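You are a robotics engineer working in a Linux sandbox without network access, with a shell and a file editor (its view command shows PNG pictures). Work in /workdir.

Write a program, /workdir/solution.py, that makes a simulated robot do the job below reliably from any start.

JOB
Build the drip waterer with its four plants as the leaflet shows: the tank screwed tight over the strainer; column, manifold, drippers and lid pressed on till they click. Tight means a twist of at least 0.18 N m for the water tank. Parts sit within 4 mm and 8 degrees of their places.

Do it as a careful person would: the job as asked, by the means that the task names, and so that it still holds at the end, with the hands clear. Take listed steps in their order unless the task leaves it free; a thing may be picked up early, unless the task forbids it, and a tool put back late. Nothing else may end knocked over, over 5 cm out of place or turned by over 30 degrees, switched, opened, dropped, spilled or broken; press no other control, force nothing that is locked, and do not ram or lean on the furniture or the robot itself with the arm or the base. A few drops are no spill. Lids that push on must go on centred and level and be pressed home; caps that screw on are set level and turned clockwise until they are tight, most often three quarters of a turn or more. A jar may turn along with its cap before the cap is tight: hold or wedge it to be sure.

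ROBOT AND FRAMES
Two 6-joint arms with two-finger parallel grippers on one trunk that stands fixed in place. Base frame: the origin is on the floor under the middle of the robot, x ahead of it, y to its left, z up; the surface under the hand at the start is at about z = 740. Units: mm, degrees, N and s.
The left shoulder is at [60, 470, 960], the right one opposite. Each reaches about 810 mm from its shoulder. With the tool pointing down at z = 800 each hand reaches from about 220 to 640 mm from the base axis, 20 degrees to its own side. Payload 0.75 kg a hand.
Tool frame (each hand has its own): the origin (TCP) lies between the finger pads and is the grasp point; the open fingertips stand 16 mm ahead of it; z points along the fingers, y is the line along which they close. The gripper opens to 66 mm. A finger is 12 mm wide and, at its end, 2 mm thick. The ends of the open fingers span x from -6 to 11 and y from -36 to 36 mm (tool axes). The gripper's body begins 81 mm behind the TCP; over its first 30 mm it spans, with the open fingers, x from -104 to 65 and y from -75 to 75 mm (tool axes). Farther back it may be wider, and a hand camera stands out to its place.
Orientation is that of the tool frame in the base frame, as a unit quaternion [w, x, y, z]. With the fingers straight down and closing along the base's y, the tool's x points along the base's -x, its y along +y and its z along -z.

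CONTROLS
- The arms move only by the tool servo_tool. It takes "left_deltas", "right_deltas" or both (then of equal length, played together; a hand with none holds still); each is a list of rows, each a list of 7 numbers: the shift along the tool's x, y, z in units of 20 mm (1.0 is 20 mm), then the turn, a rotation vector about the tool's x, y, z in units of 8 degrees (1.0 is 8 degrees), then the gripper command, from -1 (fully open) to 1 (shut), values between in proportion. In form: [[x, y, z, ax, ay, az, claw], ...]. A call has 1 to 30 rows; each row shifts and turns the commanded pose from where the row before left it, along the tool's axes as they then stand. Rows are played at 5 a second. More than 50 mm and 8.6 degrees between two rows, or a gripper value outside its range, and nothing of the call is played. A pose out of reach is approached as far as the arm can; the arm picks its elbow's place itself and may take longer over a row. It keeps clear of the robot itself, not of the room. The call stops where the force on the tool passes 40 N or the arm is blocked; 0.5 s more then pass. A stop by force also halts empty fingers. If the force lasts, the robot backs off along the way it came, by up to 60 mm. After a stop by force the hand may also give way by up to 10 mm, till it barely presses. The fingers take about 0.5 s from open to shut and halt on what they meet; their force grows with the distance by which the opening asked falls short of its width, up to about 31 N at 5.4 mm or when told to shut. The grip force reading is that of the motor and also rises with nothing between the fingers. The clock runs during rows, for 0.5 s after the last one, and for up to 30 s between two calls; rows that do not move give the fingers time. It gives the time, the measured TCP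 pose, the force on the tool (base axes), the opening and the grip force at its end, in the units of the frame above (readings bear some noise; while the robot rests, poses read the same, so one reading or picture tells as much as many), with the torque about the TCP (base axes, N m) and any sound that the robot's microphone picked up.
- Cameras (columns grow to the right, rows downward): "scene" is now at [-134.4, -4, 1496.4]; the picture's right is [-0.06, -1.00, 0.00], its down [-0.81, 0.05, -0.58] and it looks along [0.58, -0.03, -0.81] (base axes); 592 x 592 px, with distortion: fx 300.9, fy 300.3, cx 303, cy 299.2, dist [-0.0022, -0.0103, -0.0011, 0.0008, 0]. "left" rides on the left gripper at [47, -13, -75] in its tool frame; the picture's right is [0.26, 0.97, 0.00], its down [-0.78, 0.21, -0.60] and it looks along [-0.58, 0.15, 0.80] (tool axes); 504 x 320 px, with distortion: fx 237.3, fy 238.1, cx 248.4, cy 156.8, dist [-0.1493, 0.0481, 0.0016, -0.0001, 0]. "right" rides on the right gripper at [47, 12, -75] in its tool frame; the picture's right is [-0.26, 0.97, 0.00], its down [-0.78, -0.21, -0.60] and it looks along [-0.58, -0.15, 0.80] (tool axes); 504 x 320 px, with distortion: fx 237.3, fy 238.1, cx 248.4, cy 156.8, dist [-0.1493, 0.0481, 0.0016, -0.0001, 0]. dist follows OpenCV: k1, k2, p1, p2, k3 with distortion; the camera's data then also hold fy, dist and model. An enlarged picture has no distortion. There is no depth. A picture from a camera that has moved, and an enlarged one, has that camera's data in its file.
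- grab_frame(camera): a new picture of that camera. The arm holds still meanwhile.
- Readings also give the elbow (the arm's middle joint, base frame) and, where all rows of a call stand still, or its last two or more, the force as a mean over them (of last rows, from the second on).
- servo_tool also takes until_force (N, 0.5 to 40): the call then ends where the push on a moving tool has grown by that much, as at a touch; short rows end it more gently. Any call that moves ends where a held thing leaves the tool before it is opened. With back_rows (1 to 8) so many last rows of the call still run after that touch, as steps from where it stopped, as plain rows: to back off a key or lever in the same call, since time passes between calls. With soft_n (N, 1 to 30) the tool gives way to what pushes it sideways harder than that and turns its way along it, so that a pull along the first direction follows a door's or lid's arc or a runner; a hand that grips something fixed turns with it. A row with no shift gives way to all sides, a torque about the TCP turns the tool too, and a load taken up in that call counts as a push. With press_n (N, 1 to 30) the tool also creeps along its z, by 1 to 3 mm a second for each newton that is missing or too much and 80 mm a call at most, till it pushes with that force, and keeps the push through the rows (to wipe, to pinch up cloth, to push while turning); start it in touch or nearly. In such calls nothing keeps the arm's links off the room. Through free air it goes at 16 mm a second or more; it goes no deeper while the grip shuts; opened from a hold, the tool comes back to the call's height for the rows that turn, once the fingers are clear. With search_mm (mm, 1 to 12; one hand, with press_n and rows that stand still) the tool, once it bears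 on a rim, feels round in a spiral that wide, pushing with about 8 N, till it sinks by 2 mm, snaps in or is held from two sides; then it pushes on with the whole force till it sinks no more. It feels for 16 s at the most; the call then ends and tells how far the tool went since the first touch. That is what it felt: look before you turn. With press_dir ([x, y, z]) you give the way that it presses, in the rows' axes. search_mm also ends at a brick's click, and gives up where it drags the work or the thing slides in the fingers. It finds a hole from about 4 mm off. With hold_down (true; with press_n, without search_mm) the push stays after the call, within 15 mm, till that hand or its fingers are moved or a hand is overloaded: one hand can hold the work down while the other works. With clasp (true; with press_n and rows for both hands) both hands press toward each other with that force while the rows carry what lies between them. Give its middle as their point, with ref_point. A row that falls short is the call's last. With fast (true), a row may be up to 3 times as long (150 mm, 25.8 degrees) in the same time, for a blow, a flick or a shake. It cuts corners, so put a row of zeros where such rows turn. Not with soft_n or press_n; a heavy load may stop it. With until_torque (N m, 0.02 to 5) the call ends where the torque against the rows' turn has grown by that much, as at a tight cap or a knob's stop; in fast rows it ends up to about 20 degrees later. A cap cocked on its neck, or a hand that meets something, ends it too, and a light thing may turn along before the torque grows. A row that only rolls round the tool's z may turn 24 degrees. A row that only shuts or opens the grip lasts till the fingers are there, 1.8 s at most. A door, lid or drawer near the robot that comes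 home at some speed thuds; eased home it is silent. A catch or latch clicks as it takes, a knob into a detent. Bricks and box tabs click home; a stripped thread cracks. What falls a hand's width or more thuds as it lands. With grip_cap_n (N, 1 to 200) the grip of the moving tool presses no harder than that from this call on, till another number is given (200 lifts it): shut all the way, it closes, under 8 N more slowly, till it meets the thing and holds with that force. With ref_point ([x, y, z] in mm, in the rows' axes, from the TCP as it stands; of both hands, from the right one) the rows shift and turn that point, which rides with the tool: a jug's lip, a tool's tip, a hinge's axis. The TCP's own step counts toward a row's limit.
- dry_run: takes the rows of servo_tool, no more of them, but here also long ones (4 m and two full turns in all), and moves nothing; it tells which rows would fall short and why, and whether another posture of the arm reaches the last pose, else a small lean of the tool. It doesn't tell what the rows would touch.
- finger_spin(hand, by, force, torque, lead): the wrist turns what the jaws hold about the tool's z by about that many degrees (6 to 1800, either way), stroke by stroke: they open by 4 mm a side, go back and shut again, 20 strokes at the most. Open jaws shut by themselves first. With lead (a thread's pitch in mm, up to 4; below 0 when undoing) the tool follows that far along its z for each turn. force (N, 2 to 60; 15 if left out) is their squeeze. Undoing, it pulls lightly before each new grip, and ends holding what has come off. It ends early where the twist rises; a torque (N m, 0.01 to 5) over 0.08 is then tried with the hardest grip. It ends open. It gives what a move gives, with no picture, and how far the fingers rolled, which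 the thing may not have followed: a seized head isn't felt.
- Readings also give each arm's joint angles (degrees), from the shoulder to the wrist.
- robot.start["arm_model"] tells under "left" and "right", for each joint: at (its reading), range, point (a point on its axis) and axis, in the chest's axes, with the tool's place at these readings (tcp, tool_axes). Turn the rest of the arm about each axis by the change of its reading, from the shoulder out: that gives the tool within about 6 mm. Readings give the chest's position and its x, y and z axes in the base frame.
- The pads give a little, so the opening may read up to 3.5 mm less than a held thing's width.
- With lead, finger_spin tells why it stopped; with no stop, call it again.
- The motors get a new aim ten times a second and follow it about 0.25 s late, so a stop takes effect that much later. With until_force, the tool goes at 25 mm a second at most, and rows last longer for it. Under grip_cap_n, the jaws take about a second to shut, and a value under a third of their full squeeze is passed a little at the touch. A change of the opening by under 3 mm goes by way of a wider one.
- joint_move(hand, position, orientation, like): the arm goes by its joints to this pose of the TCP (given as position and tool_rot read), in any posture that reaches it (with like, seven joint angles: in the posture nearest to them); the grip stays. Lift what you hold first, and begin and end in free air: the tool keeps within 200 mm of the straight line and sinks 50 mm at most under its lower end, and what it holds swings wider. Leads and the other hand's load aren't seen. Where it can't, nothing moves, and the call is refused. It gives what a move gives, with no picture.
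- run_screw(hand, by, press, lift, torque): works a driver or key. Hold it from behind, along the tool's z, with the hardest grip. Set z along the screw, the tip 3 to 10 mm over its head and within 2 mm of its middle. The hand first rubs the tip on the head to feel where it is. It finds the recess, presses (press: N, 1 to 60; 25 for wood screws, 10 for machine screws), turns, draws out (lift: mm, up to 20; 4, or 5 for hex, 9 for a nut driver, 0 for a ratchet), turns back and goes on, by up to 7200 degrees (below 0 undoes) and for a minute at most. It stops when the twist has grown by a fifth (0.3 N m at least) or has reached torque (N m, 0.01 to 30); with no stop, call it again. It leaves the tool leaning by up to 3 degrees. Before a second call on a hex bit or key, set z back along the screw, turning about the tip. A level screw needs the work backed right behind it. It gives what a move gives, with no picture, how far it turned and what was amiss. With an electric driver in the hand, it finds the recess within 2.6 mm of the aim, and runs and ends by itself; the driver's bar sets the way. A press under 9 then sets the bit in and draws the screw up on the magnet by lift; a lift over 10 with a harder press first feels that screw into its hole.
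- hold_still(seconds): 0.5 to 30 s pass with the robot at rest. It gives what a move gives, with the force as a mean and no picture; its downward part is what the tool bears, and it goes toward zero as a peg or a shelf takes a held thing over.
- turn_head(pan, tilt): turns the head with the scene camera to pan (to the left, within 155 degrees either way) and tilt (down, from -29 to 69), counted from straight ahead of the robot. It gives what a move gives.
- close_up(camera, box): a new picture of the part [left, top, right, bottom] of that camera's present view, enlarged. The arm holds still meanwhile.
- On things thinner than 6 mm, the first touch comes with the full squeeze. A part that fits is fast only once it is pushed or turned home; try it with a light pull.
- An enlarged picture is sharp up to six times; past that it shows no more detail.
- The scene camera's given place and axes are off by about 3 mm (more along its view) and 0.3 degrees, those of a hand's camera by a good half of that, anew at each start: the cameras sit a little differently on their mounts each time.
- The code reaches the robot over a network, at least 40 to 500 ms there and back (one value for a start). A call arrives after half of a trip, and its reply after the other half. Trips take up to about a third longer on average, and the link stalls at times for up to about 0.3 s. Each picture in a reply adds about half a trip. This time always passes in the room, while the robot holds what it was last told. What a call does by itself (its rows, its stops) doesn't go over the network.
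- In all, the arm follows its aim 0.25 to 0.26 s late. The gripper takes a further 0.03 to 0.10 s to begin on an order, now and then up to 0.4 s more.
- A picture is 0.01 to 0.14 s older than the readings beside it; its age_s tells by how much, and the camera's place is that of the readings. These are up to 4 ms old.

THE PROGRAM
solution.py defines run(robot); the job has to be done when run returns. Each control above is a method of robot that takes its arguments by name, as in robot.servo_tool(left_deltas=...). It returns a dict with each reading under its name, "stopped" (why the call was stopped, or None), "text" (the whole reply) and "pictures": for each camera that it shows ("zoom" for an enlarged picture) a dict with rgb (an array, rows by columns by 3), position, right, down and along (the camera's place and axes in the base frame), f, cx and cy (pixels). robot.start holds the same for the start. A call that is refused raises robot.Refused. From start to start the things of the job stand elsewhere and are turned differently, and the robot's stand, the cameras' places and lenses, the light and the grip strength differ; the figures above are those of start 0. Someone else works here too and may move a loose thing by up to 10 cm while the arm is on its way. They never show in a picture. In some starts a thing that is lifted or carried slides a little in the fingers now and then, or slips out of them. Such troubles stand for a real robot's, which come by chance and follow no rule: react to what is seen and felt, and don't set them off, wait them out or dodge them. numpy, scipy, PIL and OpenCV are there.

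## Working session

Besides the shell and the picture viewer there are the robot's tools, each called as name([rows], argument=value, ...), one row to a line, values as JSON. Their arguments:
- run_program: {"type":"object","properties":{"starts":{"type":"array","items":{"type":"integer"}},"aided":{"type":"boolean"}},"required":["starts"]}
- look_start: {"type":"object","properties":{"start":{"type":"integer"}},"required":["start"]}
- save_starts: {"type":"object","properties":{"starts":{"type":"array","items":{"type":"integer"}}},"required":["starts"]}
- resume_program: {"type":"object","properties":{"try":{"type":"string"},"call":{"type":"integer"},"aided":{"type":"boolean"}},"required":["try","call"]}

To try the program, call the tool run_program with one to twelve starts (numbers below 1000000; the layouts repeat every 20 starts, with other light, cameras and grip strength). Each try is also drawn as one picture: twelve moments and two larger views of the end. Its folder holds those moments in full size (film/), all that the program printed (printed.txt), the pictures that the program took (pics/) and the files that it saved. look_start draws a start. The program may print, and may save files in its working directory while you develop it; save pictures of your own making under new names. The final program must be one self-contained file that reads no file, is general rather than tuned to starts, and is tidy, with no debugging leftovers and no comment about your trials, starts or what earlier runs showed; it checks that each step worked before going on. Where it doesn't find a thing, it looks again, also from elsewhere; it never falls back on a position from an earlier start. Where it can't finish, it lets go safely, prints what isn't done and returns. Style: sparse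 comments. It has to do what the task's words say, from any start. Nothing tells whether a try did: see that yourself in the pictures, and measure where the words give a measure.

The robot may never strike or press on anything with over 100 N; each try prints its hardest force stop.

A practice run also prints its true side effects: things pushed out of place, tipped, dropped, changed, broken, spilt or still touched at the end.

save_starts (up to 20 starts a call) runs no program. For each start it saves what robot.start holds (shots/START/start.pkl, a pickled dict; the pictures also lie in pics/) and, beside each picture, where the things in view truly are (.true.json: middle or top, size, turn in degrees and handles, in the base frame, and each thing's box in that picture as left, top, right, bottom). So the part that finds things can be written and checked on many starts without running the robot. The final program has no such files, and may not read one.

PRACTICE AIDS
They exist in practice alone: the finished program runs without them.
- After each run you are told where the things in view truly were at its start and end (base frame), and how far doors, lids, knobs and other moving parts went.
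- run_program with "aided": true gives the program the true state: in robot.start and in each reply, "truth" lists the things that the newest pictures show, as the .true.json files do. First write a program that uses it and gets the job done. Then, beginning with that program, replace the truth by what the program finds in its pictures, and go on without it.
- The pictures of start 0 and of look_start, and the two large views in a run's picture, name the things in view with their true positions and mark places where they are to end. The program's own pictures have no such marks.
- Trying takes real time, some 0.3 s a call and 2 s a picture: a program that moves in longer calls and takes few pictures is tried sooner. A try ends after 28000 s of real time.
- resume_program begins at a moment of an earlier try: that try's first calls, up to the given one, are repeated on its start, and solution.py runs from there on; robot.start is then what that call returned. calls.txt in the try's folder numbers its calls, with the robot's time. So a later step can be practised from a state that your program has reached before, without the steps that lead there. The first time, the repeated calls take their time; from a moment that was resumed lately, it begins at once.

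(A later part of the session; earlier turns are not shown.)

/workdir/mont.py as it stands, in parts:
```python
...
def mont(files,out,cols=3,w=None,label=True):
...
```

```bash
cd /workdir && cat src/d_vision.py src/e_arm.py
```

```text
# ------------------------------------------------------------------ vision

class Body:
    """A rigid thing whose pose is given in its parent's frame, or in the base frame."""

    def __init__(self, name, shape=None, local=None, parent=None):
        self.name, self.shape, self.parent = name, shape, parent
        self.local = np.eye(4) if local is None else local
        self.halo = -0.15

    @property
    def pose(self):
        return self.local if self.parent is None else self.parent.pose @ self.local

    @property
    def at(self):
        return self.pose[:3, 3].copy()

    def attach(self, parent):
        T = self.pose
        self.parent, self.local = parent, T if parent is None else inverse(parent.pose) @ T

    def rides_on(self, other):
        return self is other or (self.parent is not None and self.parent.rides_on(other))


def ramp(x, zero, one):
    return np.clip((x - zero) / (one - zero), 0, 1)


def tint_maps(rgb):
    """How well each pixel fits each tint, from 0 to 1."""
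    r, g, b = np.moveaxis(np.log(rgb + 6), 2, 0)
    u, v, light = r - g, b - g, rgb.max(2)
    neutral = ramp(abs(u), 0.38, 0.22) * ramp(v, -0.55, -0.3) * ramp(v, 0.45, 0.3)
    maps = {
        ANY: np.ones_like(u),
        GREEN: ramp(u, -0.05, -0.22) * ramp(v, 0.12, -0.02) * ramp(v - u, -0.45, -0.2),
        GREY: neutral * ramp(light, 30, 55),
        WHITE: ramp(abs(u), 0.45, 0.3) * ramp(v, -0.7, -0.45) * ramp(light, 45, 80),
        BLACK: ramp(light, 115, 80) * ramp(abs(u), 0.45, 0.28) * ramp(v, -0.65, -0.4),
        RED: ramp(u, 0.55, 0.8) * ramp(v, -0.7, -0.45),
        YELLOW: ramp(v, -0.75, -1.05) * ramp(u, -0.1, 0.05) * ramp(u, 0.55, 0.42) * ramp(light, 50, 80),
        BLUE: ramp(v - u, 0.25, 0.5) * ramp(v, -0.05, 0.1),
        WOOD: ramp(u - v, 0.15, 0.3) * ramp(u, 0.7, 0.55) * ramp(u, -0.05, 0.05),
        LEAF: ramp(u, -0.05, -0.2) * ramp(v - u, -0.2, -0.4),
    }
    return np.array([maps[k] for k in range(len(maps))], np.float32)


class View:
    """One undistorted picture of a camera."""

    BINS = 8

    def __init__(self, camera, picture):
        self.camera, self.f = camera, picture["f"]
        self.centre = np.array([picture["cx"], picture["cy"]], float) - PIXEL_ORIGIN
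        raw = np.asarray(picture["rgb"], np.float32)
        self.rgb = cv2.GaussianBlur(raw, (0, 0), 0.8)
        self.size = np.array(raw.shape[1::-1])
        self.tints = tint_maps(self.rgb)
        self.beside = np.array([cv2.dilate(t, np.ones((5, 5))) for t in self.tints])
        smooth = cv2.GaussianBlur(raw, (0, 0), 1.2)
        gx, gy = (cv2.Sobel(smooth, -1, i, 1 - i, scale=1 / 8) for i in (1, 0))
        xx, xy, yy = (gx * gx).mean(2), (gx * gy).mean(2), (gy * gy).mean(2)
        self.floor = 0.5 + 0.008 * smooth.mean(2) + np.sqrt(np.percentile(xx + yy, 25))
        oriented = []
        for a in np.arange(self.BINS) * np.pi / self.BINS:
            across = np.maximum(np.cos(a) ** 2 * xx + np.sin(2 * a) * xy + np.sin(a) ** 2 * yy, 0)
            slope = np.maximum(np.sqrt(across) - 1.5 * np.sqrt(np.maximum(xx + yy - across, 0)), 0)
            oriented.append(slope ** 2 / (slope ** 2 + self.floor ** 2))
        self.oriented = np.array(oriented, np.float32)
        self.blurred = {}

    def project(self, points):
        p = apply(inverse(self.camera.pose), points)
        return self.centre + self.f * p[..., :2] / np.maximum(p[..., 2:], 1e-3)

    def on_level(self, pixel, z):
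        T = self.camera.pose
        ray = T[:3, :3] @ np.r_[(pixel - self.centre) / self.f, 1]
        return T[:3, 3] + ray * (z - T[2, 3]) / ray[2]

    def coarse(self, level):
        """Edge and tint maps, each pixel standing for 2**level pixels."""
        if level not in self.blurred:
            k = 2 ** level

            def shrink(m):
                wide = cv2.dilate(m, np.ones((k | 1, k | 1)))
                return cv2.blur(wide, (2 * k + 1, 2 * k + 1))[::k, ::k]
            self.blurred[level] = [np.array([shrink(m) for m in maps]) for maps in (self.oriented, self.beside)]
        return self.blurred[level]

    def nearest_edges(self, pixels, normals, tints, reach):
        """Offset along each normal to the likeliest edge, and how much to trust it."""
        steps = np.arange(-np.ceil(reach) - 1.5, np.ceil(reach) + 1.6, 0.5)
        line = pixels[:, None] + steps[None, :, None] * normals[:, None]
        sideways = (normals[:, ::-1] * [-1, 1])[:, None]
        rows = [cv2.remap(self.rgb, (line + k * sideways).astype(np.float32), None, cv2.INTER_LINEAR,
                          borderMode=cv2.BORDER_REPLICATE) for k in (-1.5, 0, 1.5)]
        profile = sum(rows) / 3
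        slope = np.sqrt(((profile[:, 2:] - profile[:, :-2]) ** 2).mean(2))
        askew = np.sqrt(((rows[2] - rows[0])[:, 2:-2] ** 2).mean(2)) / 3
        before, here, after = slope[:, :-2], slope[:, 1:-1], slope[:, 2:]
        col, row = np.moveaxis(np.clip(np.rint(line[:, 2:-2]), 0, self.size - 1).astype(int), 2, 0)
        trust = (ramp(here / self.floor[row, col], 0.5, 1.6) * ramp(askew / (here + 1e-6), 0.7, 0.35)
                 * self.beside[tints[:, None], row, col] * ((here >= before) & (here > after)))
        offset = steps[2:-2] + 0.25 * np.clip((after - before) / np.maximum(2 * here - before - after, 1e-6), -1, 1)
        best = np.argmax(trust * here ** 0.25 * np.exp(-(offset / reach) ** 2 * 2), axis=1)
        index = np.arange(len(best))
        return offset[index, best], trust[index, best]


class Trace:
    """The visible edge points of some bodies in one view."""

    def __init__(self, view, bodies, screens):
        self.view, self.bodies = view, bodies
        eye, rows = view.camera.at, []
        for k, body in enumerate(bodies):
            s = body.shape.samples(apply(inverse(body.pose), eye))
            a, b = (view.project(apply(body.pose, s[:, :3] + d * s[:, 3:6])) for d in (0, EDGE_STEP))
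            keep = (np.arange(len(s)) * 0.618034) % 1 < np.linalg.norm(b - a, axis=1) / 4
            keep &= ((a > 4) & (a < view.size - 5)).all(1)
            rows.append(np.c_[s[keep], np.full(keep.sum(), k)])
        self.take(np.concatenate(rows))
        points, hidden = self.points(), np.zeros(len(self.rows), bool)
        for body in set(bodies) | set(screens):
            back = inverse(body.pose)
            hidden |= body.shape.hides(apply(back, eye), apply(back, points), body.halo)
        self.take(self.rows[~hidden])

    def take(self, rows):
        self.rows, self.tints, self.owner = rows, rows[:, 6].astype(int), rows[:, 7].astype(int)

    def points(self, ahead=0.0):
        T = np.array([b.pose for b in self.bodies])[self.owner]
        return np.einsum("nij,nj->ni", T[:, :3, :3], self.rows[:, :3] + ahead * self.rows[:, 3:6]) + T[:, :3, 3]

    def linearise(self, free):
        """Pixels, edge normals, and the pixels' rates of change with the free bodies' twists."""
        view, points = self.view, self.points()
        pixels = view.project(points)
        normals = unit(view.project(self.points(0.1)) - pixels)[:, ::-1] * [-1, 1]
        axes = view.camera.pose[:3, :3]
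        p = (points - view.camera.at) @ axes
        rate = view.f / p[:, 2, None, None] * (axes.T[:2] - (p[:, :2] / p[:, 2:])[:, :, None] * axes[:, 2])
        blocks = []
        for body in free:
            sign = np.array([b.rides_on(body) for b in self.bodies], float) - view.camera.rides_on(body)
            frame = np.eye(3) if body.parent is None else body.parent.pose[:3, :3]
            turn = np.cross((points - body.at)[:, None], rate)
            blocks.append(np.concatenate([rate @ frame, turn @ frame], 2) * sign[self.owner, None, None])
        return pixels, normals, np.concatenate(blocks, 2)


class Fit:
    """Moves the free bodies, within their covariances, till their edges lie on the pictures' edges."""

    NOISE = 1.5

    def __init__(self, sights, free, screens=(), search=True):
        self.sights, self.free, self.screens = sights, list(free), screens
        self.origin = [b.local.copy() for b in self.free]
        roots = []
        for k, body in enumerate(self.free):
            w, v = np.linalg.eigh(free[body])
            block = np.zeros((6 * len(free), 6))
            block[6 * k:6 * k + 6] = v * np.sqrt(np.maximum(w, 0))
            roots.append(block[:, w > 1e-12])
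        self.root = np.concatenate(roots, 1)
        self.x = np.zeros(self.root.shape[1])
        starts = [self.x] + (self.search() if search else [])
        ends = [(self.refine(x), self.x) for x in starts]
        self.score = self.refine(max(ends, key=lambda e: e[0])[1], (2, 1.5))

    def place(self, x):
        self.x = x
        for body, T, twist in zip(self.free, self.origin, (self.root @ x).reshape(-1, 6)):
            body.local = nudged(T, twist)

    def undo(self):
        self.place(0 * self.x)

    def traces(self):
        found = [Trace(view, bodies, self.screens) for view, bodies in self.sights]
        return [t for t in found if len(t.rows)]

    def search(self, count=500, rounds=7, runs=2):
        """Cross-entropy search on ever finer edge maps."""
        rng, tables, found = np.random.default_rng(0), [], []
        for t in self.traces():
            share = np.minimum(1, 110 / np.bincount(t.owner).clip(1))
            t.take(t.rows[rng.random(len(t.rows)) < share[t.owner]])
            pixels, normals, rate = t.linearise(self.free)
            bins = np.rint(np.arctan2(normals[:, 1], normals[:, 0]) * View.BINS / np.pi).astype(int) % View.BINS
            tables.append((t, pixels.astype(np.float32), bins, (rate @ self.root).astype(np.float32)))
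        for _ in range(runs if tables else 0):
            mean, cov = self.x, np.eye(len(self.x)) * 1.3
            for _ in range(rounds):
                xs = mean + rng.standard_normal((count, len(mean))) @ np.linalg.cholesky(cov).T
                score = -0.25 * (xs ** 2).sum(1)
                for t, pixels, bins, rate in tables:
                    moves = (rate.reshape(-1, len(mean)) @ xs.T.astype(np.float32)).reshape(-1, 2, count)
                    level = int(np.clip(np.log2(moves.std(2).mean() / 1.5 + 1e-6), 0, 3))
                    edges, tints = t.view.coarse(level)
                    at = ((pixels[:, :, None] + moves) / 2 ** level + 0.5).astype(np.int32)
                    col, row = at[:, 0].clip(0, edges.shape[2] - 1), at[:, 1].clip(0, edges.shape[1] - 1)
                    score += (edges[bins[:, None], row, col] * tints[t.tints[:, None], row, col]).sum(0)
                elite = xs[np.argsort(-score)[:count // 12]]
                mean, cov = elite.mean(0), 0.85 * np.atleast_2d(np.cov(elite.T)) + 0.15 * cov
            found.append(mean)
        return found

    def refine(self, x, reaches=(5, 4, 3, 2.5, 2, 1.5)):
        self.place(x)
        traces = self.traces()
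        for reach in reaches:
            self.information = np.zeros((len(self.root),) * 2)
            pull, self.tally = np.zeros(len(self.root)), []
            for t in traces:
                pixels, normals, rate = t.linearise(self.free)
                offset, trust = t.view.nearest_edges(pixels, normals, t.tints, reach)
                weight = trust * np.maximum(1 - (offset / (reach + 0.5)) ** 2, 0) ** 2
                J = np.einsum("ni,nij->nj", normals, rate) / self.NOISE
                self.information += J.T @ (J * weight[:, None])
                pull += J.T @ (weight * offset) / self.NOISE
                self.tally.append((t, weight))
            stiffness = self.root.T @ self.information @ self.root + np.eye(len(x))
            self.place(self.x + np.linalg.solve(stiffness, self.root.T @ pull - self.x))
        self.posterior = self.root @ np.linalg.solve(stiffness, self.root.T)
        return sum((w - 0.25).sum() for _, w in self.tally) - 0.5 * self.x @ self.x

    def support(self, body=None, view=None):
        """The share of the expected edge points that were found, and how many were expected."""
        weights = [np.zeros(0)]
        for t, weight in self.tally:
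            if view in (None, t.view):
                weights += [weight[t.owner == k] for k, b in enumerate(t.bodies) if body in (None, b)]
        weights = np.concatenate(weights)
        return weights.sum() / max(len(weights), 1), len(weights)

    def covariance(self, body):
        k = 6 * self.free.index(body)
        return self.posterior[k:k + 6, k:k + 6]


PIXEL_ORIGIN = 0.0


def camera_pose(picture):
    axes = np.array([picture["right"], picture["down"], picture["along"]], float).T
    return pose(picture["position"], Rotation.from_matrix(axes).as_matrix())


# -------------------------------------------------------------------- arms

JOINTS = [0, 1, 3, 4, 5, 6]
OPEN = 66.0
STIFFNESS = np.array([3.0, 4.0, 4.0, 0.8, 1.1, 0.3]) / DEG  # N m per radian


class Arm:
    """One soft arm, steered by the true pose of its hand.

    Friction lets each joint rest anywhere in a band round its command, so a joint
    is commanded to the band's edge to move and to its middle to stay.
    """

    def __init__(self, job, side):
        self.job, self.side = job, side
        start = job.robot.start
        model = start["arm_model"][side]
        chest = pose(start["chest position"], Rotation.from_matrix(np.array(start["chest axes"]).T).as_matrix())
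        self.zero = np.array(model["at"])[JOINTS] * DEG
        self.limits = np.array(model["range"])[JOINTS].T * DEG
        self.points = apply(chest, np.array(model["point"])[JOINTS])
        self.axes = unit(np.array(model["axis"])[JOINTS] @ chest[:3, :3].T)
        self.tool = chest @ pose(model["tcp"], Rotation.from_matrix(np.array(model["tool_axes"]).T).as_matrix())
        self.shoulder = self.points[1]
        self.wrist = apply(inverse(self.tool), self.points[4])
        self.q, self.opening = self.zero, OPEN
        self.errors = np.zeros(self.error_terms(self.q).shape[1])
        self.doubt = np.eye(len(self.errors))
        self.hand = Body(side + " hand")
        self.hand.halo = 2.5
        self.read(start)
        self.command = self.forward(self.q)[0]
        self.camera = Body(side, None, inverse(self.command) @ camera_pose(start["pictures"][side]), self.hand)
        self.drift, self.widening = np.zeros(6), np.ones(6)
        self.last_way = np.zeros(6)

    def forward(self, q):
        """Tool pose, Jacobian, and a point on each joint's axis."""
        T, axes, points = np.eye(4), [], []
        for axis, point, angle in zip(self.axes, self.points, q - self.zero):
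            axes.append(T[:3, :3] @ axis)
            points.append(apply(T, point))
            R = rot(axis * angle)
            T = T @ pose(point - R @ point, R)
        T, axes, points = T @ self.tool, np.array(axes), np.array(points)
        return T, np.r_[np.cross(axes, T[:3, 3] - points).T, axes.T], points

    def gravity(self, q):
        """Rough torque of the links' weight about each joint, in N m."""
        T, J, p = self.forward(q)
        links = ((1, 8.0, 0.3 * p[1] + 0.7 * p[2]), (2, 3.5, (p[2] + p[3]) / 2),
                 (3, 4.0, (p[3] + p[4]) / 2), (5, 7.0, apply(T, [-10, 0, -110])))
        return sum((J[3:].T * np.cross(middle - p, -weight * UP)).sum(1) * (np.arange(6) <= last)
                   for last, weight, middle in links) / 1000

    def error_terms(self, q):
        """The hand's twist for one deviation of each cause: zeros, sag, scale, tool, mount, lengths."""
        T, J, p = self.forward(q)
        R, zero, one = T[:3, :3], np.zeros((3, 3)), np.eye(3)
        return np.hstack([
            J * DEG * [0.5, 1.0, 1.5, 1.5, 2.0, 1.5],
            J * DEG * self.gravity(q) * [0, 0.08, 0.4, 1.5, 1.5, 1.5],
            J * (q - self.zero) * 0.004,
            np.block([[2.0 * R, zero], [zero, DEG * R]]),
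            np.block([[3.0 * one, 0.5 * DEG * np.cross(one, T[:3, 3] - p[1]).T], [zero, 0.5 * DEG * one]]),
            np.r_[unit(p[[2, 4]] - p[[1, 2]]).T, zero[:, :2]]])

    def true_pose(self, q):
        return nudged(self.forward(q)[0], self.error_terms(q) @ self.errors)

    def uncertainty(self, scatter):
        H = self.error_terms(self.q)
        return H @ self.doubt @ H.T + scatter

    def learn(self, prior, posterior):
        """Takes over what a fit found out about the hand's pose."""
        gain = self.doubt @ self.error_terms(self.q).T @ np.linalg.inv(prior)
        self.errors = self.errors + gain @ twist_to(self.true_pose(self.q), self.hand.pose)
        self.doubt = self.doubt - gain @ (prior - posterior) @ gain.T

    def read(self, reply):
        w, x, y, z = reply[self.side + "_tool_rot"]
        seen = pose(reply[self.side + "_position"], Rotation.from_quat([x, y, z, w]).as_matrix())
        q = np.array(reply[self.side + "_joint angles"])[JOINTS] * DEG
        T, J, _ = self.forward(q)
        weight = np.array([0.01] * 3 + [1.0] * 3)
        self.q = q + np.linalg.lstsq(np.r_[J * weight[:, None], np.eye(6)],
                                     np.r_[twist_to(T, seen) * weight, np.zeros(6)], rcond=None)[0]
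        self.gap = reply[self.side + "_finger_gap"]
        self.force = np.array(reply.get(self.side + "_mean force", reply[self.side + "_force"]), float)
        self.torque = np.array(reply[self.side + "_torque"], float)
        self.hand.local, self.hand.shape = self.true_pose(self.q), hand_shape(self.gap)

    def heading_to(self, point):
        return np.arctan2(point[1] - self.shoulder[1], point[0] - self.shoulder[0]) / DEG

    def stretch(self, T):
        return norm(apply(T, self.wrist) - self.shoulder)

    def solve(self, T, q):
        """The joint readings, near q, at which the hand truly is at T."""
        for _ in range(3):
            aim = nudged(T, -self.error_terms(q) @ self.errors)
            for _ in range(40):
                now, J, _ = self.forward(q)
                weight = np.array([0.005] * 3 + [1.0] * 3)
                A, miss = J * weight[:, None], twist_to(now, aim) * weight
                if norm(miss) < 2e-5:
                    break
                step = np.linalg.solve(A.T @ A + 1e-5 * np.eye(6), A.T @ miss)
                q = q + step / max(1, norm(step) / 0.3)
        if norm(miss) > 0.005 or (q < self.limits[0]).any() or (q > self.limits[1]).any():
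            raise Trouble(f"the {self.side} arm cannot reach {T[:3, 3].round()}")
        return q

    def band(self, q):
        """Middle and half width of the band in which each joint rests round its command."""
        load = self.gravity(q)
        middle = load * [0, 0.08, 0, 0.4, 0.4, 0] * DEG + self.drift
        half = (np.array([0.17, 0.45, 0.42, 0.22, 0.24, 0.3]) + abs(load) * [0, 0.09, 0, 0, 0, 0]) * DEG
        return middle, half * self.widening

    def commanded(self, q, way):
        middle, half = self.band(q)
        return q - middle + way * half

    def rows_to(self, T):
        twist = twist_to(self.command, T)
        n = int(max(norm(twist[:3]) / 48, norm(twist[3:]) / DEG / 8.2)) + 1
        rows, claw = [], float(np.clip(1 - 2 * self.opening / OPEN, -1, 1))
        for _ in range(n):
            back = self.command[:3, :3].T
            rows.append([*map(float, back @ twist[:3] / n / 20), *map(float, back @ twist[3:] / n / DEG / 8), claw])
            self.command = nudged(self.command, twist / n)
        return rows

    def send(self, commands, **options):
        """Plays joint commands; says whether all of them were played."""
        rows = [row for q in commands for row in self.rows_to(self.forward(q)[0])]
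        size = -(-len(rows) // -(-len(rows) // 30))
        for k in range(0, len(rows), size):
            reply = self.job.call("servo_tool", **{self.side + "_deltas": rows[k:k + size]}, **options)
            if reply["stopped"]:
                self.command = self.forward(self.q)[0]
                return False
        return True

    def follow(self, path, relax=True):
        """Takes the joints along a path, and notes where the friction band turned out to be."""
        start, steps = self.q, np.diff([self.q] + path, axis=0)
        ways = np.sign(steps) * (abs(steps).sum(0) > 0.015 * DEG)
        commands = [self.commanded(q, way) for q, way in zip(path, ways)]
        commands += commands[-1:] * SETTLE_ROWS + [self.commanded(path[-1], RELAX * ways[-1])] * relax
        if not self.send(commands):
            return False
        way, miss = ways[-1], self.q - path[-1]
        stuck = (way * (self.q - start) < 0.02 * DEG) & (way * miss < -0.02 * DEG)
        miss = np.clip(miss - 0.05 * DEG * way * stuck, -0.6 * DEG, 0.6 * DEG) * abs(way)
        turned = (way * self.last_way < 0) & (norm(path[-1] - start) < 8 * DEG)
        self.drift = self.drift + miss * np.where(turned, 0.5, 0.8)
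        self.widening = np.clip(self.widening * (1 - 0.4 * turned * way * miss / self.band(self.q)[1]), 0.4, 2.2)
        self.last_way = np.where(way != 0, way, self.last_way)
        return True

    def path_through(self, poses, step):
        path, q, here = [], self.q, self.true_pose(self.q)
        for T in poses:
            twist = twist_to(here, T)
            n = int(1.3 * max(norm(twist[:3]) / step, norm(twist[3:]) / DEG / 6.5)) + 1
            for s in np.arange(1, n + 1) / n:
                q = self.solve(nudged(here, twist * (0.4 * s + 0.6 * s * s * (3 - 2 * s))), q)
                path.append(q)
            here = T
        return path

    def move(self, *poses, step=30.0):
        if not self.follow(self.path_through(poses, step)):
            raise Trouble(f"the {self.side} arm was stopped on its way")

    def settle(self, T, point=(0, 0, 0), within=0.5, tries=5):
        """Trims the joints till a point of the hand is where T puts it."""
        aim = apply(T, point)
        for _ in range(tries):
            here = self.true_pose(self.q)
            miss, turn = aim - apply(here, point), twist_to(here, T)[3:]
            if norm(turn) > (0.5 + within / 2) * DEG:
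                q = self.solve(T, self.q)
            elif norm(miss * [1, 1, 0.5]) > within:
                J = self.forward(self.q)[1]
                rate = J[:3, :3] + np.cross(J[3:, :3].T, here[:3, :3] @ point).T
                q = self.q + np.r_[np.linalg.solve(rate, miss), 0, 0, 0]
            else:
                return True
            self.follow([q])
        return False

    def grip(self, opening, **options):
        self.opening = opening
        self.job.call("servo_tool", **{self.side + "_deltas": self.rows_to(self.command) * 3}, **options)


SETTLE_ROWS = 2
RELAX = 0.3
```

```bash
cd /workdir && cat lib.py mont.py pshapes.py t1.py && sed -n '730,769p' solution.py && ls runs shots v | head -80
```

```text
import pickle,time,glob,sys
for _f in sorted(glob.glob('/workdir/src/[a-w]_*.py')): exec(compile(open(_f).read(),_f,'exec'))
from mont import mont
np.set_printoptions(suppress=True,linewidth=200,precision=2)
def draw(fit,k=2,gamma=.7):
    out=[]
    for t,w in fit.tally:
        im=cv2.resize((255*(t.view.rgb/255)**gamma).astype('uint8'),None,fx=k,fy=k,interpolation=cv2.INTER_CUBIC)
        for p,ww in zip(t.view.project(t.points()),w):
            cv2.circle(im,tuple(int(c) for c in np.rint(((p+.5)*k-.5)*16)),16,(0,255,0) if ww>.4 else (255,0,255),-1,cv2.LINE_AA,4)
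        out.append(im)
    return out
import sys
from PIL import Image, ImageDraw
def mont(files,out,cols=3,w=None,label=True):
    ims=[Image.open(f).convert('RGB') if isinstance(f,str) else Image.fromarray(f) for f in files]
    if w: ims=[i.resize((w,int(i.height*w/i.width)),Image.LANCZOS) for i in ims]
    W=max(i.width for i in ims);H=max(i.height for i in ims)
    M=Image.new('RGB',(W*cols,H*((len(ims)+cols-1)//cols)))
    for k,i in enumerate(ims):
        M.paste(i,((k%cols)*W,(k//cols)*H))
        if label and isinstance(files[k],str): ImageDraw.Draw(M).text(((k%cols)*W+2,(k//cols)*H+2),files[k].split('/')[-1],fill=(255,0,255))
    M.save(out)
if __name__=='__main__':
    mont(sys.argv[4:],sys.argv[1],int(sys.argv[2]),int(sys.argv[3]) or None)
from lib import *
import os,json
PAR=json.load(open('par.json')) if os.path.exists('par.json') else {}
def P(n,v=None):
    return PAR.setdefault(n,v)
def base_shape():
    z=P('b.z',14); zr=P('b.zr',24); ro=P('b.ro',24.5)
    s = Shape().cone(0, 106, P('b.ze',13), P('b.R',105.6), GREEN, rims=(False, True))
    s.block(z, P('b.h',17), 34, P('b.h'), GREEN).frame(34, P('b.hole',8.4), GREEN)
    for at in compass(P('b.c',70)):
        s.cone(z, ro, zr, ro, GREEN, at).circle(zr, P('b.ri',20.7), GREEN, at)
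    return s
def column_shape():
    t=P('c.t',8); c=P('c.c',6)
    s = Shape().block(0, P('c.c0',6), P('c.z0',3), t, GREY).block(P('c.z0'), t, P('c.z1',18), t, GREY, rims=(False, False))
    return s.block(P('c.z1'), P('c.h',11), P('c.z2',80), P('c.h'), GREY).block(P('c.z2'), t, P('c.z3',89), t, GREY).block(P('c.z3'), t, 92, c, GREY, rims=(False, True))
def pot_shape():
    z1=P('p.z1',33); z2=P('p.z2',42)
    s = Shape().cone(0, P('p.r0',17.5), z1, P('p.r1',21.5), ANY, rims=(True, False)).cone(z1, P('p.R',23), z2, P('p.R'), WHITE)
    return s.circle(z2, P('p.ri',20.5), WHITE).cone(44, 19, 68, 17)
def manifold_shape():
    z1=P('m.z1',14); z2=P('m.z2',28); w=P('m.w',9.7)
    s = Shape().block(0, P('m.h0',14), z1, P('m.h0'), BLACK, rims=(True, False)).block(z1, P('m.h1',21.5), z2, P('m.h1'), BLACK)
    for at in compass(51):
        half = (P('m.l',31), w) if at[0] else (w, P('m.l'))
        s.block(P('m.za',16), half, z2, half, BLACK, at)
    for at in compass(P('m.c',70)):
        s.circle(z2, P('m.hole',3.7), BLACK, at)
    return s.cone(z2, P('m.rn',15), 38, P('m.rn'), BLACK, rims=(False, True)).circle(38, P('m.ri',7.2), BLACK)
def dripper_shape():
    r=P('d.r',3.2)
    s = Shape().cone(0, P('d.r0',1), P('d.z0',8), r, BLACK, rims=(False, False)).cone(P('d.z0'), r, 26, r, BLACK, rims=(False, False))
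    return s.cone(P('d.z1',26), P('d.R',8), P('d.z2',42), P('d.R'), RED)
def strainer_shape():
    r=P('s.r',6)
    s = Shape().cone(0, P('s.r0',4), P('s.z0',4), r, ANY, rims=(True, False)).cone(P('s.z0'), r, 17, r, ANY, rims=(False, False))
    return s.cone(P('s.z1',17), P('s.R',10.5), P('s.z2',20), P('s.R'), YELLOW).cone(P('s.z2'), P('s.k',6), P('s.z3',36.5), P('s.k'), YELLOW)
def tank_shape():
    z1=P('t.z1',12); z2=P('t.z2',16); R=P('t.R',27); z3=P('t.z3',76)
    s = Shape().cone(0, P('t.r0',20), z1, P('t.r0'), BLUE, rims=(True, False)).cone(z1, P('t.R1',27), z2, P('t.R1'), BLUE)
    s.circle(z2, P('t.hole',12), BLUE).circle(P('t.z4',80), P('t.ri',23.7), BLUE)
    return s.cone(z3, R, P('t.z4'), R, BLUE, opaque=False).cone(z2, P('t.w',27), z3, P('t.w'), ANY, rims=(False, False), opaque=False)
def lid_shape():
    z1=P('l.z1',10); z2=P('l.z2',14)
    s = Shape().cone(0, P('l.r0',20), P('l.z0',5), P('l.r1',23.5), BLUE).cone(P('l.z0'),P('l.r1'),z1,P('l.r1'),BLUE,rims=(False,False))
    return s.cone(z1, P('l.R',27.5), z2, P('l.R'), BLUE).cone(z2, P('l.k',9), P('l.z3',28), P('l.k'), BLUE)
def pot_board_shape():
    h=(P('pb.x',100), P('pb.y',120))
    return Shape().block(0, h, P('bz',9), h, WOOD).block(P('bz'), P('pb.h',20), P('pb.z',29), P('pb.h'), WOOD, (0, -75))
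def parts_board_shape():
    h=(P('qb.x',150), P('qb.y',140)); r=(P('qb.a',15), P('qb.b',125))
    s = Shape().block(0, h, P('bz',9), h, WOOD)
    return s.block(P('bz'), r, P('qb.z',37), r, WOOD, (-110, 0))
SH={'potted jade plant':pot_shape,'yellow strainer':strainer_shape,'square column':column_shape,'cross manifold':manifold_shape,'red dripper':dripper_shape,'water tank':tank_shape,'tank lid':lid_shape,'waterer parts board':parts_board_shape,'waterer base':base_shape,'waterer pot board':pot_board_shape}
def world(truth):
    return [Body(t['name'],SH[t['name']](),upright([*t['centre'][:2],t['foot_top_z'][0]],t['yaw']+90)) for t in truth if t['name'] in SH]
def undist(p):
    if 'dist' not in p: return p
    K=np.array([[p['f'],0,p['cx']-PIXEL_ORIGIN],[0,p['fy'],p['cy']-PIXEL_ORIGIN],[0,0,1]]); K2=K.copy(); K2[1,1]=p['f']
    return {**p,'rgb':cv2.undistort(p['rgb'],K,np.array(p['dist']),None,K2)}
from scipy.spatial import cKDTree
USE={}
for _n,_f in SH.items():
    _f()
def dim_system(fits,reach=4):
    """normal equations in shape params, poses marginalised"""
    names=list(PAR); n=len(names); A=np.zeros((n,n)); b=np.zeros(n); pert={}
    eye=np.array([100.,30,50])
    for nm,fn in SH.items():
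        s0=fn().samples(eye)
        for i,k in enumerate(names):
            if k.split('.')[0] not in {'potted jade plant':['p'],'yellow strainer':['s'],'square column':['c'],'cross manifold':['m'],'red dripper':['d'],'water tank':['t'],'tank lid':['l'],'waterer parts board':['qb','bz'],'waterer base':['b'],'waterer pot board':['pb','bz']}[nm]: continue
            for eps in (1e-5,-1e-5):
                v=PAR[k]; PAR[k]=v+eps; sh=fn(); PAR[k]=v
                if len(sh.samples(eye))==len(s0): pert.setdefault(nm,[]).append((i,eps,sh)); break
    for f in fits:
        m=f.root.shape[1]; H=np.zeros((m+n,m+n)); g=np.zeros(m+n); H[:m,:m]=np.eye(m); g[:m]=-f.x
        for t in f.traces():
            px,nr,rate=t.linearise(f.free); off,tr=t.view.nearest_edges(px,nr,t.tints,reach); w=tr*np.maximum(1-(off/(reach+.5))**2,0)**2
            J=np.zeros((len(px),m+n)); J[:,:m]=np.einsum('ni,nij->nj',nr,rate)@f.root
            for k,body in enumerate(t.bodies):
                sel=np.flatnonzero(t.owner==k)
                if not len(sel) or body.name not in pert: continue
                e=apply(inverse(body.pose),t.view.camera.at); s0=body.shape.samples(e); idx=cKDTree(s0[:,:6]).query(t.rows[sel,:6])[1]
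                for i,eps,sh in pert[body.name]:
                    s1=sh.samples(e)
                    if len(s1)==len(s0): J[sel,m+i]=((t.view.project(apply(body.pose,s1[idx,:3]))-t.view.project(apply(body.pose,s0[idx,:3])))*nr[sel]).sum(1)/eps
            H+=J.T@(J*w[:,None]); g+=J.T@(w*off)
        X=np.linalg.solve(H[:m,:m],np.c_[H[:m,m:],g[:m]]); A+=H[m:,m:]-H[m:,:m]@X[:,:-1]; b+=g[m:]-H[m:,:m]@X[:,-1]
    A+=np.eye(n)*2
    d=np.linalg.solve(A,b); sd=np.sqrt(np.diag(np.linalg.inv(A)))
    for k,x in zip(names,d): PAR[k]+=float(x)
    return dict(zip(names,sd))
def iterate(fits,n=4,reach=4):
    for it in range(n):
        sd=dim_system(fits,reach if it<n-1 else 2.5)
        new={k:fn() for k,fn in SH.items()}
        for f in fits:
            for v,bs in f.sights:
                for b in bs:
                    if b.name in new: b.shape=new[b.name]
            f.refine(f.x,(3,2))
    print(' '.join(f'{k}={PAR[k]:.2f}'+('?' if sd[k]>.15 else '') for k in sorted(PAR)))
from pshapes import *
def survey(log,pics):
    W=world(log[0]['r']['truth'])
    cam=Body('scene',local=camera_pose(pics[1]['pic']))
    V=[View(cam,p['pic']) for p in pics[1:7] if p['cam']=='scene']
    f=Fit([(v,W) for v in V[:3]],{cam:spread(3,3,3,.3,.3,.3)})
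    f=Fit([(v,W) for v in V],{cam:spread(3,3,3,.3,.3,.3),**{b:spread(.3,.3,0,0,0,.3) for b in W if 'base' not in b.name}},search=False)
    return W,cam,f
def tool(r,h):
    q=r[h+'_tool_rot']; return pose(r[h+'_position'],Rotation.from_quat([*q[1:],q[0]]).as_matrix())
if __name__=='__main__':
  fits=[];rec=[]
  for s in [8,0]:
    log,pics=pickle.load(open(f'runs/006_start{s}/log.pkl','rb'))
    W,cam,f=survey(log,pics); fits.append(f)
    for p in pics:
        if p['tag']!='view': continue
        h=p['cam']; r=log[0]['r']; mount=inverse(tool(r,h))@camera_pose(pickle.load(open(f'shots/{s}/start.pkl','rb'))['pictures'][h])
        T=camera_pose(p['pic'])@inverse(mount)
        hand=Body('hand',hand_shape(66),T); hand.halo=2; c=Body('cam',None,mount,hand)
        t=time.time(); f=Fit([(View(c,undist(p['pic'])),W)],{hand:spread(7,7,7,3,3,3)},[hand]); fits.append(f); f.sights[0][0].blurred={};f.sights[0][0].oriented=f.sights[0][0].tints=None
        rec.append((s,h,T,hand,f,log[p['i']]))
  iterate([f for f in fits if f.support()[0]>.45])
  out=[]
  for s,h,T,hand,f,l in rec:
    d=twist_to(T,hand.pose); out.append((s,h,T,hand.pose,f.support(),f.information,l))
  pickle.dump(out,open('cal.pkl','wb'))
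  for s,h,T,Tt,su,_,l in out[::3]:
    d=twist_to(T,Tt); print(s,h[0],d[:3].round(1),(d[3:]/DEG).round(1),round(su[0],2))
  print(sorted(round(float(o[4][0]),2) for o in out)[:8])
SETTLE_ROWS = 2
RELAX = 0.3


import pickle
np.set_printoptions(suppress=True,linewidth=200,precision=2)
class Job:
    def __init__(s,robot):
        s.robot=robot; s.arms=[Arm(s,h) for h in ('left','right')]; s.out=open('log.txt','w'); s.log=[]; s.n=0
    def call(s,name,**kw):
        r=getattr(s.robot,name)(**kw); s.n+=1
        for a in s.arms: a.read(r)
        if r['stopped']: print('STOP',r['stopped'],file=s.out)
        s.r=r; s.log.append((r,[a.command for a in s.arms],[a.q for a in s.arms])); return r
def run(robot):
    global SETTLE_ROWS,RELAX
    j=Job(robot); L,R=j.arms; rng=np.random.default_rng(0)
    L.move(pose([330,480,1000],leaning(0,0)))
    P=np.array([525,-15,900.]); R.move(pose(P,leaning(R.heading_to(P),42)))
    for SETTLE_ROWS,RELAX in [(2,.3),(0,1),(4,.3)]:
        for i in range(8):
            T=pose(P+rng.normal(size=3)*(3 if i%4 else 15),leaning(R.heading_to(P),42)); n=len(j.log); R.move(T); R.settle(T,within=.4)
            print(SETTLE_ROWS,RELAX,[(R.forward(l[2][1])[0][:3,3]-T[:3,3]).round(1).tolist() for l in j.log[n:]],file=j.out)
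        q=R.q; j.call('hold_still',seconds=3); print('creep',R.hand.at-R.forward(q)[0][:3,3],R.drift/DEG,R.widening,file=j.out)
    SETTLE_ROWS,RELAX=2,.3
    for g in [50,30,10,0]: R.grip(g); print('gap',g,R.gap,file=j.out)
    P=np.array([385,-15,775.]); A=leaning(R.heading_to(P),40); R.move(pose(P+[0,0,80],A),pose(P,A)); R.settle(pose(P,A))
    T=pose(P-[0,0,18],A); R.follow(R.path_through([T],4)); q0=R.q; J=R.forward(q0)[1]; j.mark=len(j.log)
    for F in [5,10,15,20]:
        qc=R.commanded(q0,0)+J.T@[0,0,-F/1000,0,0,0]/STIFFNESS+[0,1.1*DEG,0,0,0,0]; R.send([qc]*3)
        print('F',F,R.hand.at,R.force,R.torque,(R.q-qc)/DEG,file=j.out)
    for k,d in [(1,-1),(2,.5),(2,-.5),(4,1),(4,-1),(0,.7),(0,-.7),(3,2),(3,-2)]:
        q=qc.copy(); q[k]+=d*DEG; R.send([q]*3); print(k,d,R.hand.at,R.force,R.torque,(R.q-q)/DEG,file=j.out)
    R.move(pose(P+[0,0,50],A))
    P=np.array([525,-50,780.]); A=leaning(90,45); R.move(pose(P+[0,0,110],A)); P[1]=-15; R.grip(60); R.move(pose(P+[0,0,110],leaning(0,50)),pose(P+[0,0,40],leaning(0,50)),pose(P,leaning(0,50))); R.grip(0); q0=R.q
    for d in [.5,1,1.5,2,3]:
        q=R.commanded(q0,0); q[0]+=d*DEG; R.send([q]*3); print('base',d,R.hand.at,R.force,R.torque,R.gap,file=j.out)
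    R.send([R.commanded(R.q,0)]*2); R.grip(60); R.move(shifted(R.hand.pose,[0,0,100]),pose([400,-100,950],leaning(20,20)))
    print([t for t in robot.grab_frame(camera='right')['truth'] if 'base' in t['name']],file=j.out)
    pickle.dump((j.log,j.mark),open('log.pkl','wb')); j.out.close()
runs:
002_start0
003_start0
004_start0
006_start0
006_start8
007_start1

shots:
0
1
10
11
12
13
14
15
16
17
18
19
2
3
4
5
6
7
8
9

v:
a.png
all0.png
all1.png
b.png
```

View /workdir/start0/pics/000_scene.png

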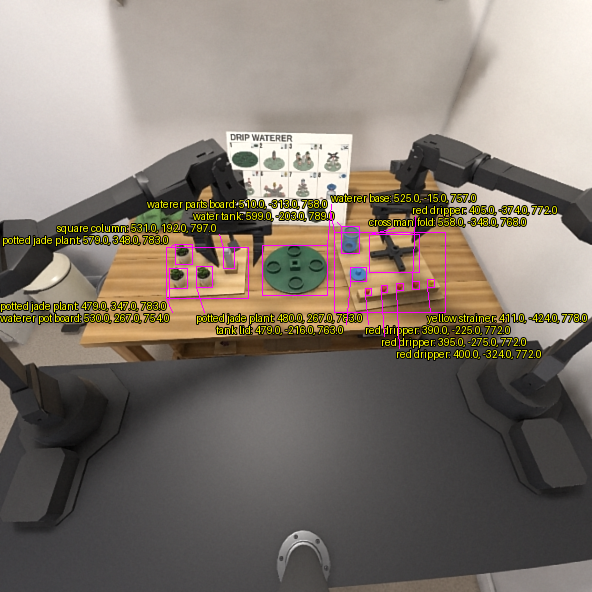

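```bash
cd /workdir && ls runs/006_start0/pics | grep png | head -60 | tr '\n' ' '; cat runs/007_start1/log.txt | cut -c1-250; python -c "
from lib import *
log,pics=pickle.load(open('runs/006_start0/log.pkl','rb'))
print([(p['cam'],p['tag']) for p in pics[:12]])
mont([p['pic']['rgb'] for p in pics[1:7]],'v/a.png',3)
"
```

```text
000_left.png 000_right.png 000_scene.png 005_scene.png 006_zoom.png 007_zoom.png 008_zoom.png 009_zoom.png 010_zoom.png 011_zoom.png 014_zoom.png 015_zoom.png 018_zoom.png 020_zoom.png 021_right.png 025_right.png 026_zoom.png 027_zoom.png 031_right.png 034_right.png 038_right.png 042_right.png 046_right.png 049_right.png 053_right.png 057_right.png 060_right.png 064_right.png 068_right.png 071_right.png 075_right.png 079_right.png 083_right.png 088_zoom.png 089_zoom.png 092_left.png 093_zoom.png 094_zoom.png 097_left.png 101_left.png 105_left.png 109_left.png 112_left.png 116_left.png 119_left.png 123_left.png 126_left.png 129_left.png 133_left.png 136_left.png 140_left.png 143_left.png 146_left.png 2 0.3 [[-0.2, -0.1, -0.9], [-0.7, 0.8, 1.2], [-0.7, 0.4, -1.5], [0.1, 0.4, 0.8], [-0.9, -0.9, -2.2], [0.5, -0.5, -0.3]]
2 0.3 [[-0.1, 0.1, -0.1]]
2 0.3 [[0.3, 1.3, 1.8], [0.5, -0.8, -1.3], [0.5, 0.0, -0.2], [0.2, 1.4, 1.3], [0.2, -0.3, -0.4]]
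2 0.3 [[1.3, -0.4, 0.3], [-0.4, 0.5, 0.2], [0.6, -1.3, -0.3], [-0.6, -0.1, -0.5], [-0.4, -0.1, -0.3], [0.3, 0.9, 1.0]]
2 0.3 [[1.5, -0.6, 1.4], [-0.4, 0.1, -0.6], [-0.6, 0.9, 0.4], [-1.1, -0.6, -0.9], [-1.1, 0.3, -0.7], [-0.5, -0.3, -1.5]]
2 0.3 [[-1.2, -0.5, -0.1], [-0.4, 0.7, -0.7], [0.5, 0.7, 0.2], [0.7, -0.0, 1.5], [-0.5, -1.2, -1.0], [0.6, 1.4, -0.2]]
2 0.3 [[1.4, -0.9, 0.5], [0.6, -0.5, 0.0], [1.2, -0.2, 2.1], [-0.5, -1.3, -3.8], [-0.1, -0.1, 1.5], [0.5, 1.0, 3.5]]
2 0.3 [[0.4, -1.2, -1.6], [0.4, -0.4, 0.4], [0.4, -0.6, 0.2], [-0.4, -0.1, -2.3], [-0.5, 0.7, 0.6], [0.4, -1.3, -0.3]]
creep [-0.08  0.21  0.21] [ 0.08  0.38 -0.41  0.2   0.05 -0.15] [0.83 1.02 0.6  0.4  0.4  0.82]
0 1 [[-1.1, -1.3, -3.3], [0.4, 0.2, 1.3], [0.2, 0.5, 0.9], [0.1, -0.6, -0.4], [0.1, -0.3, -0.3]]
0 1 [[1.0, 0.5, 2.4], [-1.3, 0.1, -2.1], [1.2, 2.0, 4.6], [0.7, 0.6, -0.1], [1.4, 0.4, 0.6], [-0.6, 0.4, 0.5]]
0 1 [[2.1, -0.0, 1.8], [-0.4, 0.2, -2.2], [0.0, -1.2, -0.2], [0.5, -0.3, 0.3], [-0.6, -0.9, -1.6], [-1.1, -0.6, -0.7]]
0 1 [[-1.2, 0.4, -0.2], [0.3, 1.5, -0.2], [-0.6, 0.1, 1.2], [-1.1, -1.2, -2.6], [-0.8, -0.9, -1.3], [0.7, 0.3, 2.0]]
0 1 [[-0.6, -1.5, 0.7], [-0.8, 0.7, 0.6], [0.8, 0.4, 0.2], [0.1, -0.5, -0.9], [-0.1, 0.5, 1.4], [-1.3, -0.7, -2.1]]
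0 1 [[-1.0, -1.0, -2.2], [0.1, 0.1, -0.2]]
0 1 [[0.7, -0.1, 1.2], [-0.9, -0.8, -2.6], [-0.5, 0.2, 0.1], [1.0, -0.4, 0.8], [1.0, 0.1, -0.6], [0.6, 0.1, 0.5]]
0 1 [[0.7, -0.2, 1.1], [-0.3, -0.5, -1.0], [-0.6, -0.4, -1.3], [-0.3, 0.2, -0.1]]
creep [0.81 0.14 1.68] [-0.    0.36 -0.24  0.18  0.02 -0.18] [0.75 1.01 0.8  0.4  1.04 0.4 ]
4 0.3 [[-0.3, -0.0, -0.9], [0.4, 1.0, 1.5], [-0.6, 0.2, -0.7], [1.3, 0.4, 2.6], [-2.0, -0.4, -4.9], [-0.2, -0.4, -1.7]]
4 0.3 [[0.8, 0.6, 3.9], [-1.5, -0.4, -1.8], [-0.6, 0.5, -0.7], [0.9, -0.1, 0.7], [-1.0, 1.1, 1.8], [-0.3, -0.1, -0.5]]
4 0.3 [[0.7, -0.5, -1.1], [-0.2, 0.8, 2.2], [-1.2, 1.3, -0.3], [-1.3, 0.9, -0.2], [-0.1, -0.7, -0.8], [-1.0, 0.6, -0.3]]
4 0.3 [[-0.4, 0.7, 0.9], [-1.4, 0.4, -1.8], [0.1, -0.4, -0.1], [-0.2, 0.8, 0.7], [1.3, -0.8, 0.8], [-0.7, 0.2, -0.4]]
4 0.3 [[1.4, 0.8, -1.0], [-0.5, 1.1, -0.5], [-1.6, -0.2, 0.1], [-0.3, 0.1, -1.3], [0.7, 0.7, 1.8], [0.3, -0.6, 0.6]]
4 0.3 [[-1.1, 1.2, -0.5], [0.3, -0.0, 0.4]]
4 0.3 [[-1.1, 0.9, 0.3], [0.1, 0.7, 0.5], [-0.0, 1.0, 0.4], [0.3, 1.1, 0.4], [0.9, -0.2, 1.6], [-0.1, 0.4, -1.4]]
4 0.3 [[1.8, 1.0, 2.1], [0.3, -0.3, -0.4], [-0.3, 1.5, 1.9], [-0.1, 0.6, 1.5], [-0.2, 0.0, 0.9], [-0.2, -0.3, -1.7]]
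creep [0.51 0.13 0.19] [-0.08  0.23 -0.18  0.4   0.06 -0.24] [0.52 0.93 0.4  0.4  0.72 0.72]
gap 50 50.0
gap 30 30.1
gap 10 10.1
gap 0 0.0
F 5 [384.66 -15.77 759.94] [ 0.77  1.73 11.8 ] [-0.35  0.28 -0.03] [ 0.02 -1.64 -0.52 -1.02 -0.2   0.9 ]
F 10 [384.59 -15.66 759.85] [ 0.64  0.8  16.5 ] [ 0.16 -0.15  0.03] [ 0.04 -2.32 -0.89 -0.82 -0.89  0.7 ]
F 15 [384.47 -15.64 759.84] [ 1.5   2.25 18.97] [ 0.69 -0.41 -0.05] [ 0.05 -3.02 -1.28 -0.42 -1.47  0.3 ]
F 20 [384.37 -15.63 759.85] [ 4.71  7.48 22.01] [ 0.52 -0.32 -0.1 ] [ 0.06 -3.73 -1.69 -0.52 -1.98  0.3 ]
1 -1 [384.34 -15.87 759.92] [ 5.77  7.77 14.4 ] [ 0.78 -0.59  0.02] [ 0.06 -2.77 -1.74  0.67 -1.73 -0.81]
2 0.5 [384.15 -15.86 759.82] [12.08 16.23 20.47] [-0.24  0.13  0.04] [ 0.08 -3.76 -2.22  1.57 -1.74 -1.71]
2 -0.5 [384.34 -15.87 759.82] [-0.32  0.15 21.63] [ 0.74 -0.52 -0.07] [ 0.06 -3.75 -1.33  1.96 -1.52 -2.12]
4 1 [384.38 -15.86 759.82] [ 4.29  6.17 21.7 ] [ 0.8  -0.6  -0.11] [ 0.05 -3.75 -1.88  1.58 -2.41 -1.8 ]
4 -1 [384.28 -15.75 759.73] [ 6.48  8.19 25.1 ] [-0.32  0.29  0.  ] [ 0.09 -3.73 -1.57  2.88 -1.23 -3.11]
0 0.7 [384.26 -15.86 759.83] [ 2.55  0.77 23.99] [ 0.72 -0.57 -0.1 ] [-0.62 -3.76 -1.61  2.95 -2.05 -3.14]
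0 -0.7 [384.35 -15.96 759.81] [ 3.24  7.52 22.23] [0.09 0.   0.09] [ 0.77 -3.76 -1.7   4.25 -1.81 -4.13]
3 2 [384.45 -15.98 759.81] [ 7.84  7.87 23.55] [ 0.15 -0.15  0.03] [ 0.07 -3.75 -1.72  3.27 -1.79 -3.82]
3 -2 [384.18 -15.76 759.84] [ 2.55  4.05 22.48] [ 0.7  -0.44 -0.12] [ 0.09 -3.76 -1.72  5.59 -1.79 -5.19]
base 0.5 [522.51 -11.7  779.44] [ -6.04 -15.    -0.05] [0.41 0.02 0.67] 33.8
base 1 [522.54 -11.59 779.55] [ -4.96 -17.14  -0.83] [ 0.48 -0.16  0.55] 33.8
base 1.5 [522.42 -11.6  779.61] [ -2.86 -17.97  -0.27] [0.58 0.19 0.5 ] 34.0
base 2 [521.37 -11.34 779.63] [ 4.23 -7.67 -1.71] [-0.04  0.13 -0.27] 34.0
base 3 [516.73  -6.66 779.82] [ 8.86 -3.74 -2.44] [ 0.3   0.08 -0.06] 34.0
[{'name': 'waterer base', 'centre': [519.0, -12.0, 757.0], 'size': [212.0, 212.0, 34.0], 'yaw': -90.0, 'tilt': 0, 'foot_top_z': [740.0, 774.0]}]
[('scene', 'full'), ('scene', 'base'), ('scene', 'pots'), ('scene', 'parts'), ('scene', 'man'), ('scene', 'tank'), ('scene', 'col'), ('scene', 'sideright'), ('scene', 'sideright'), ('scene', 'top'), ('scene', 'top'), ('right', 'shut')]
```

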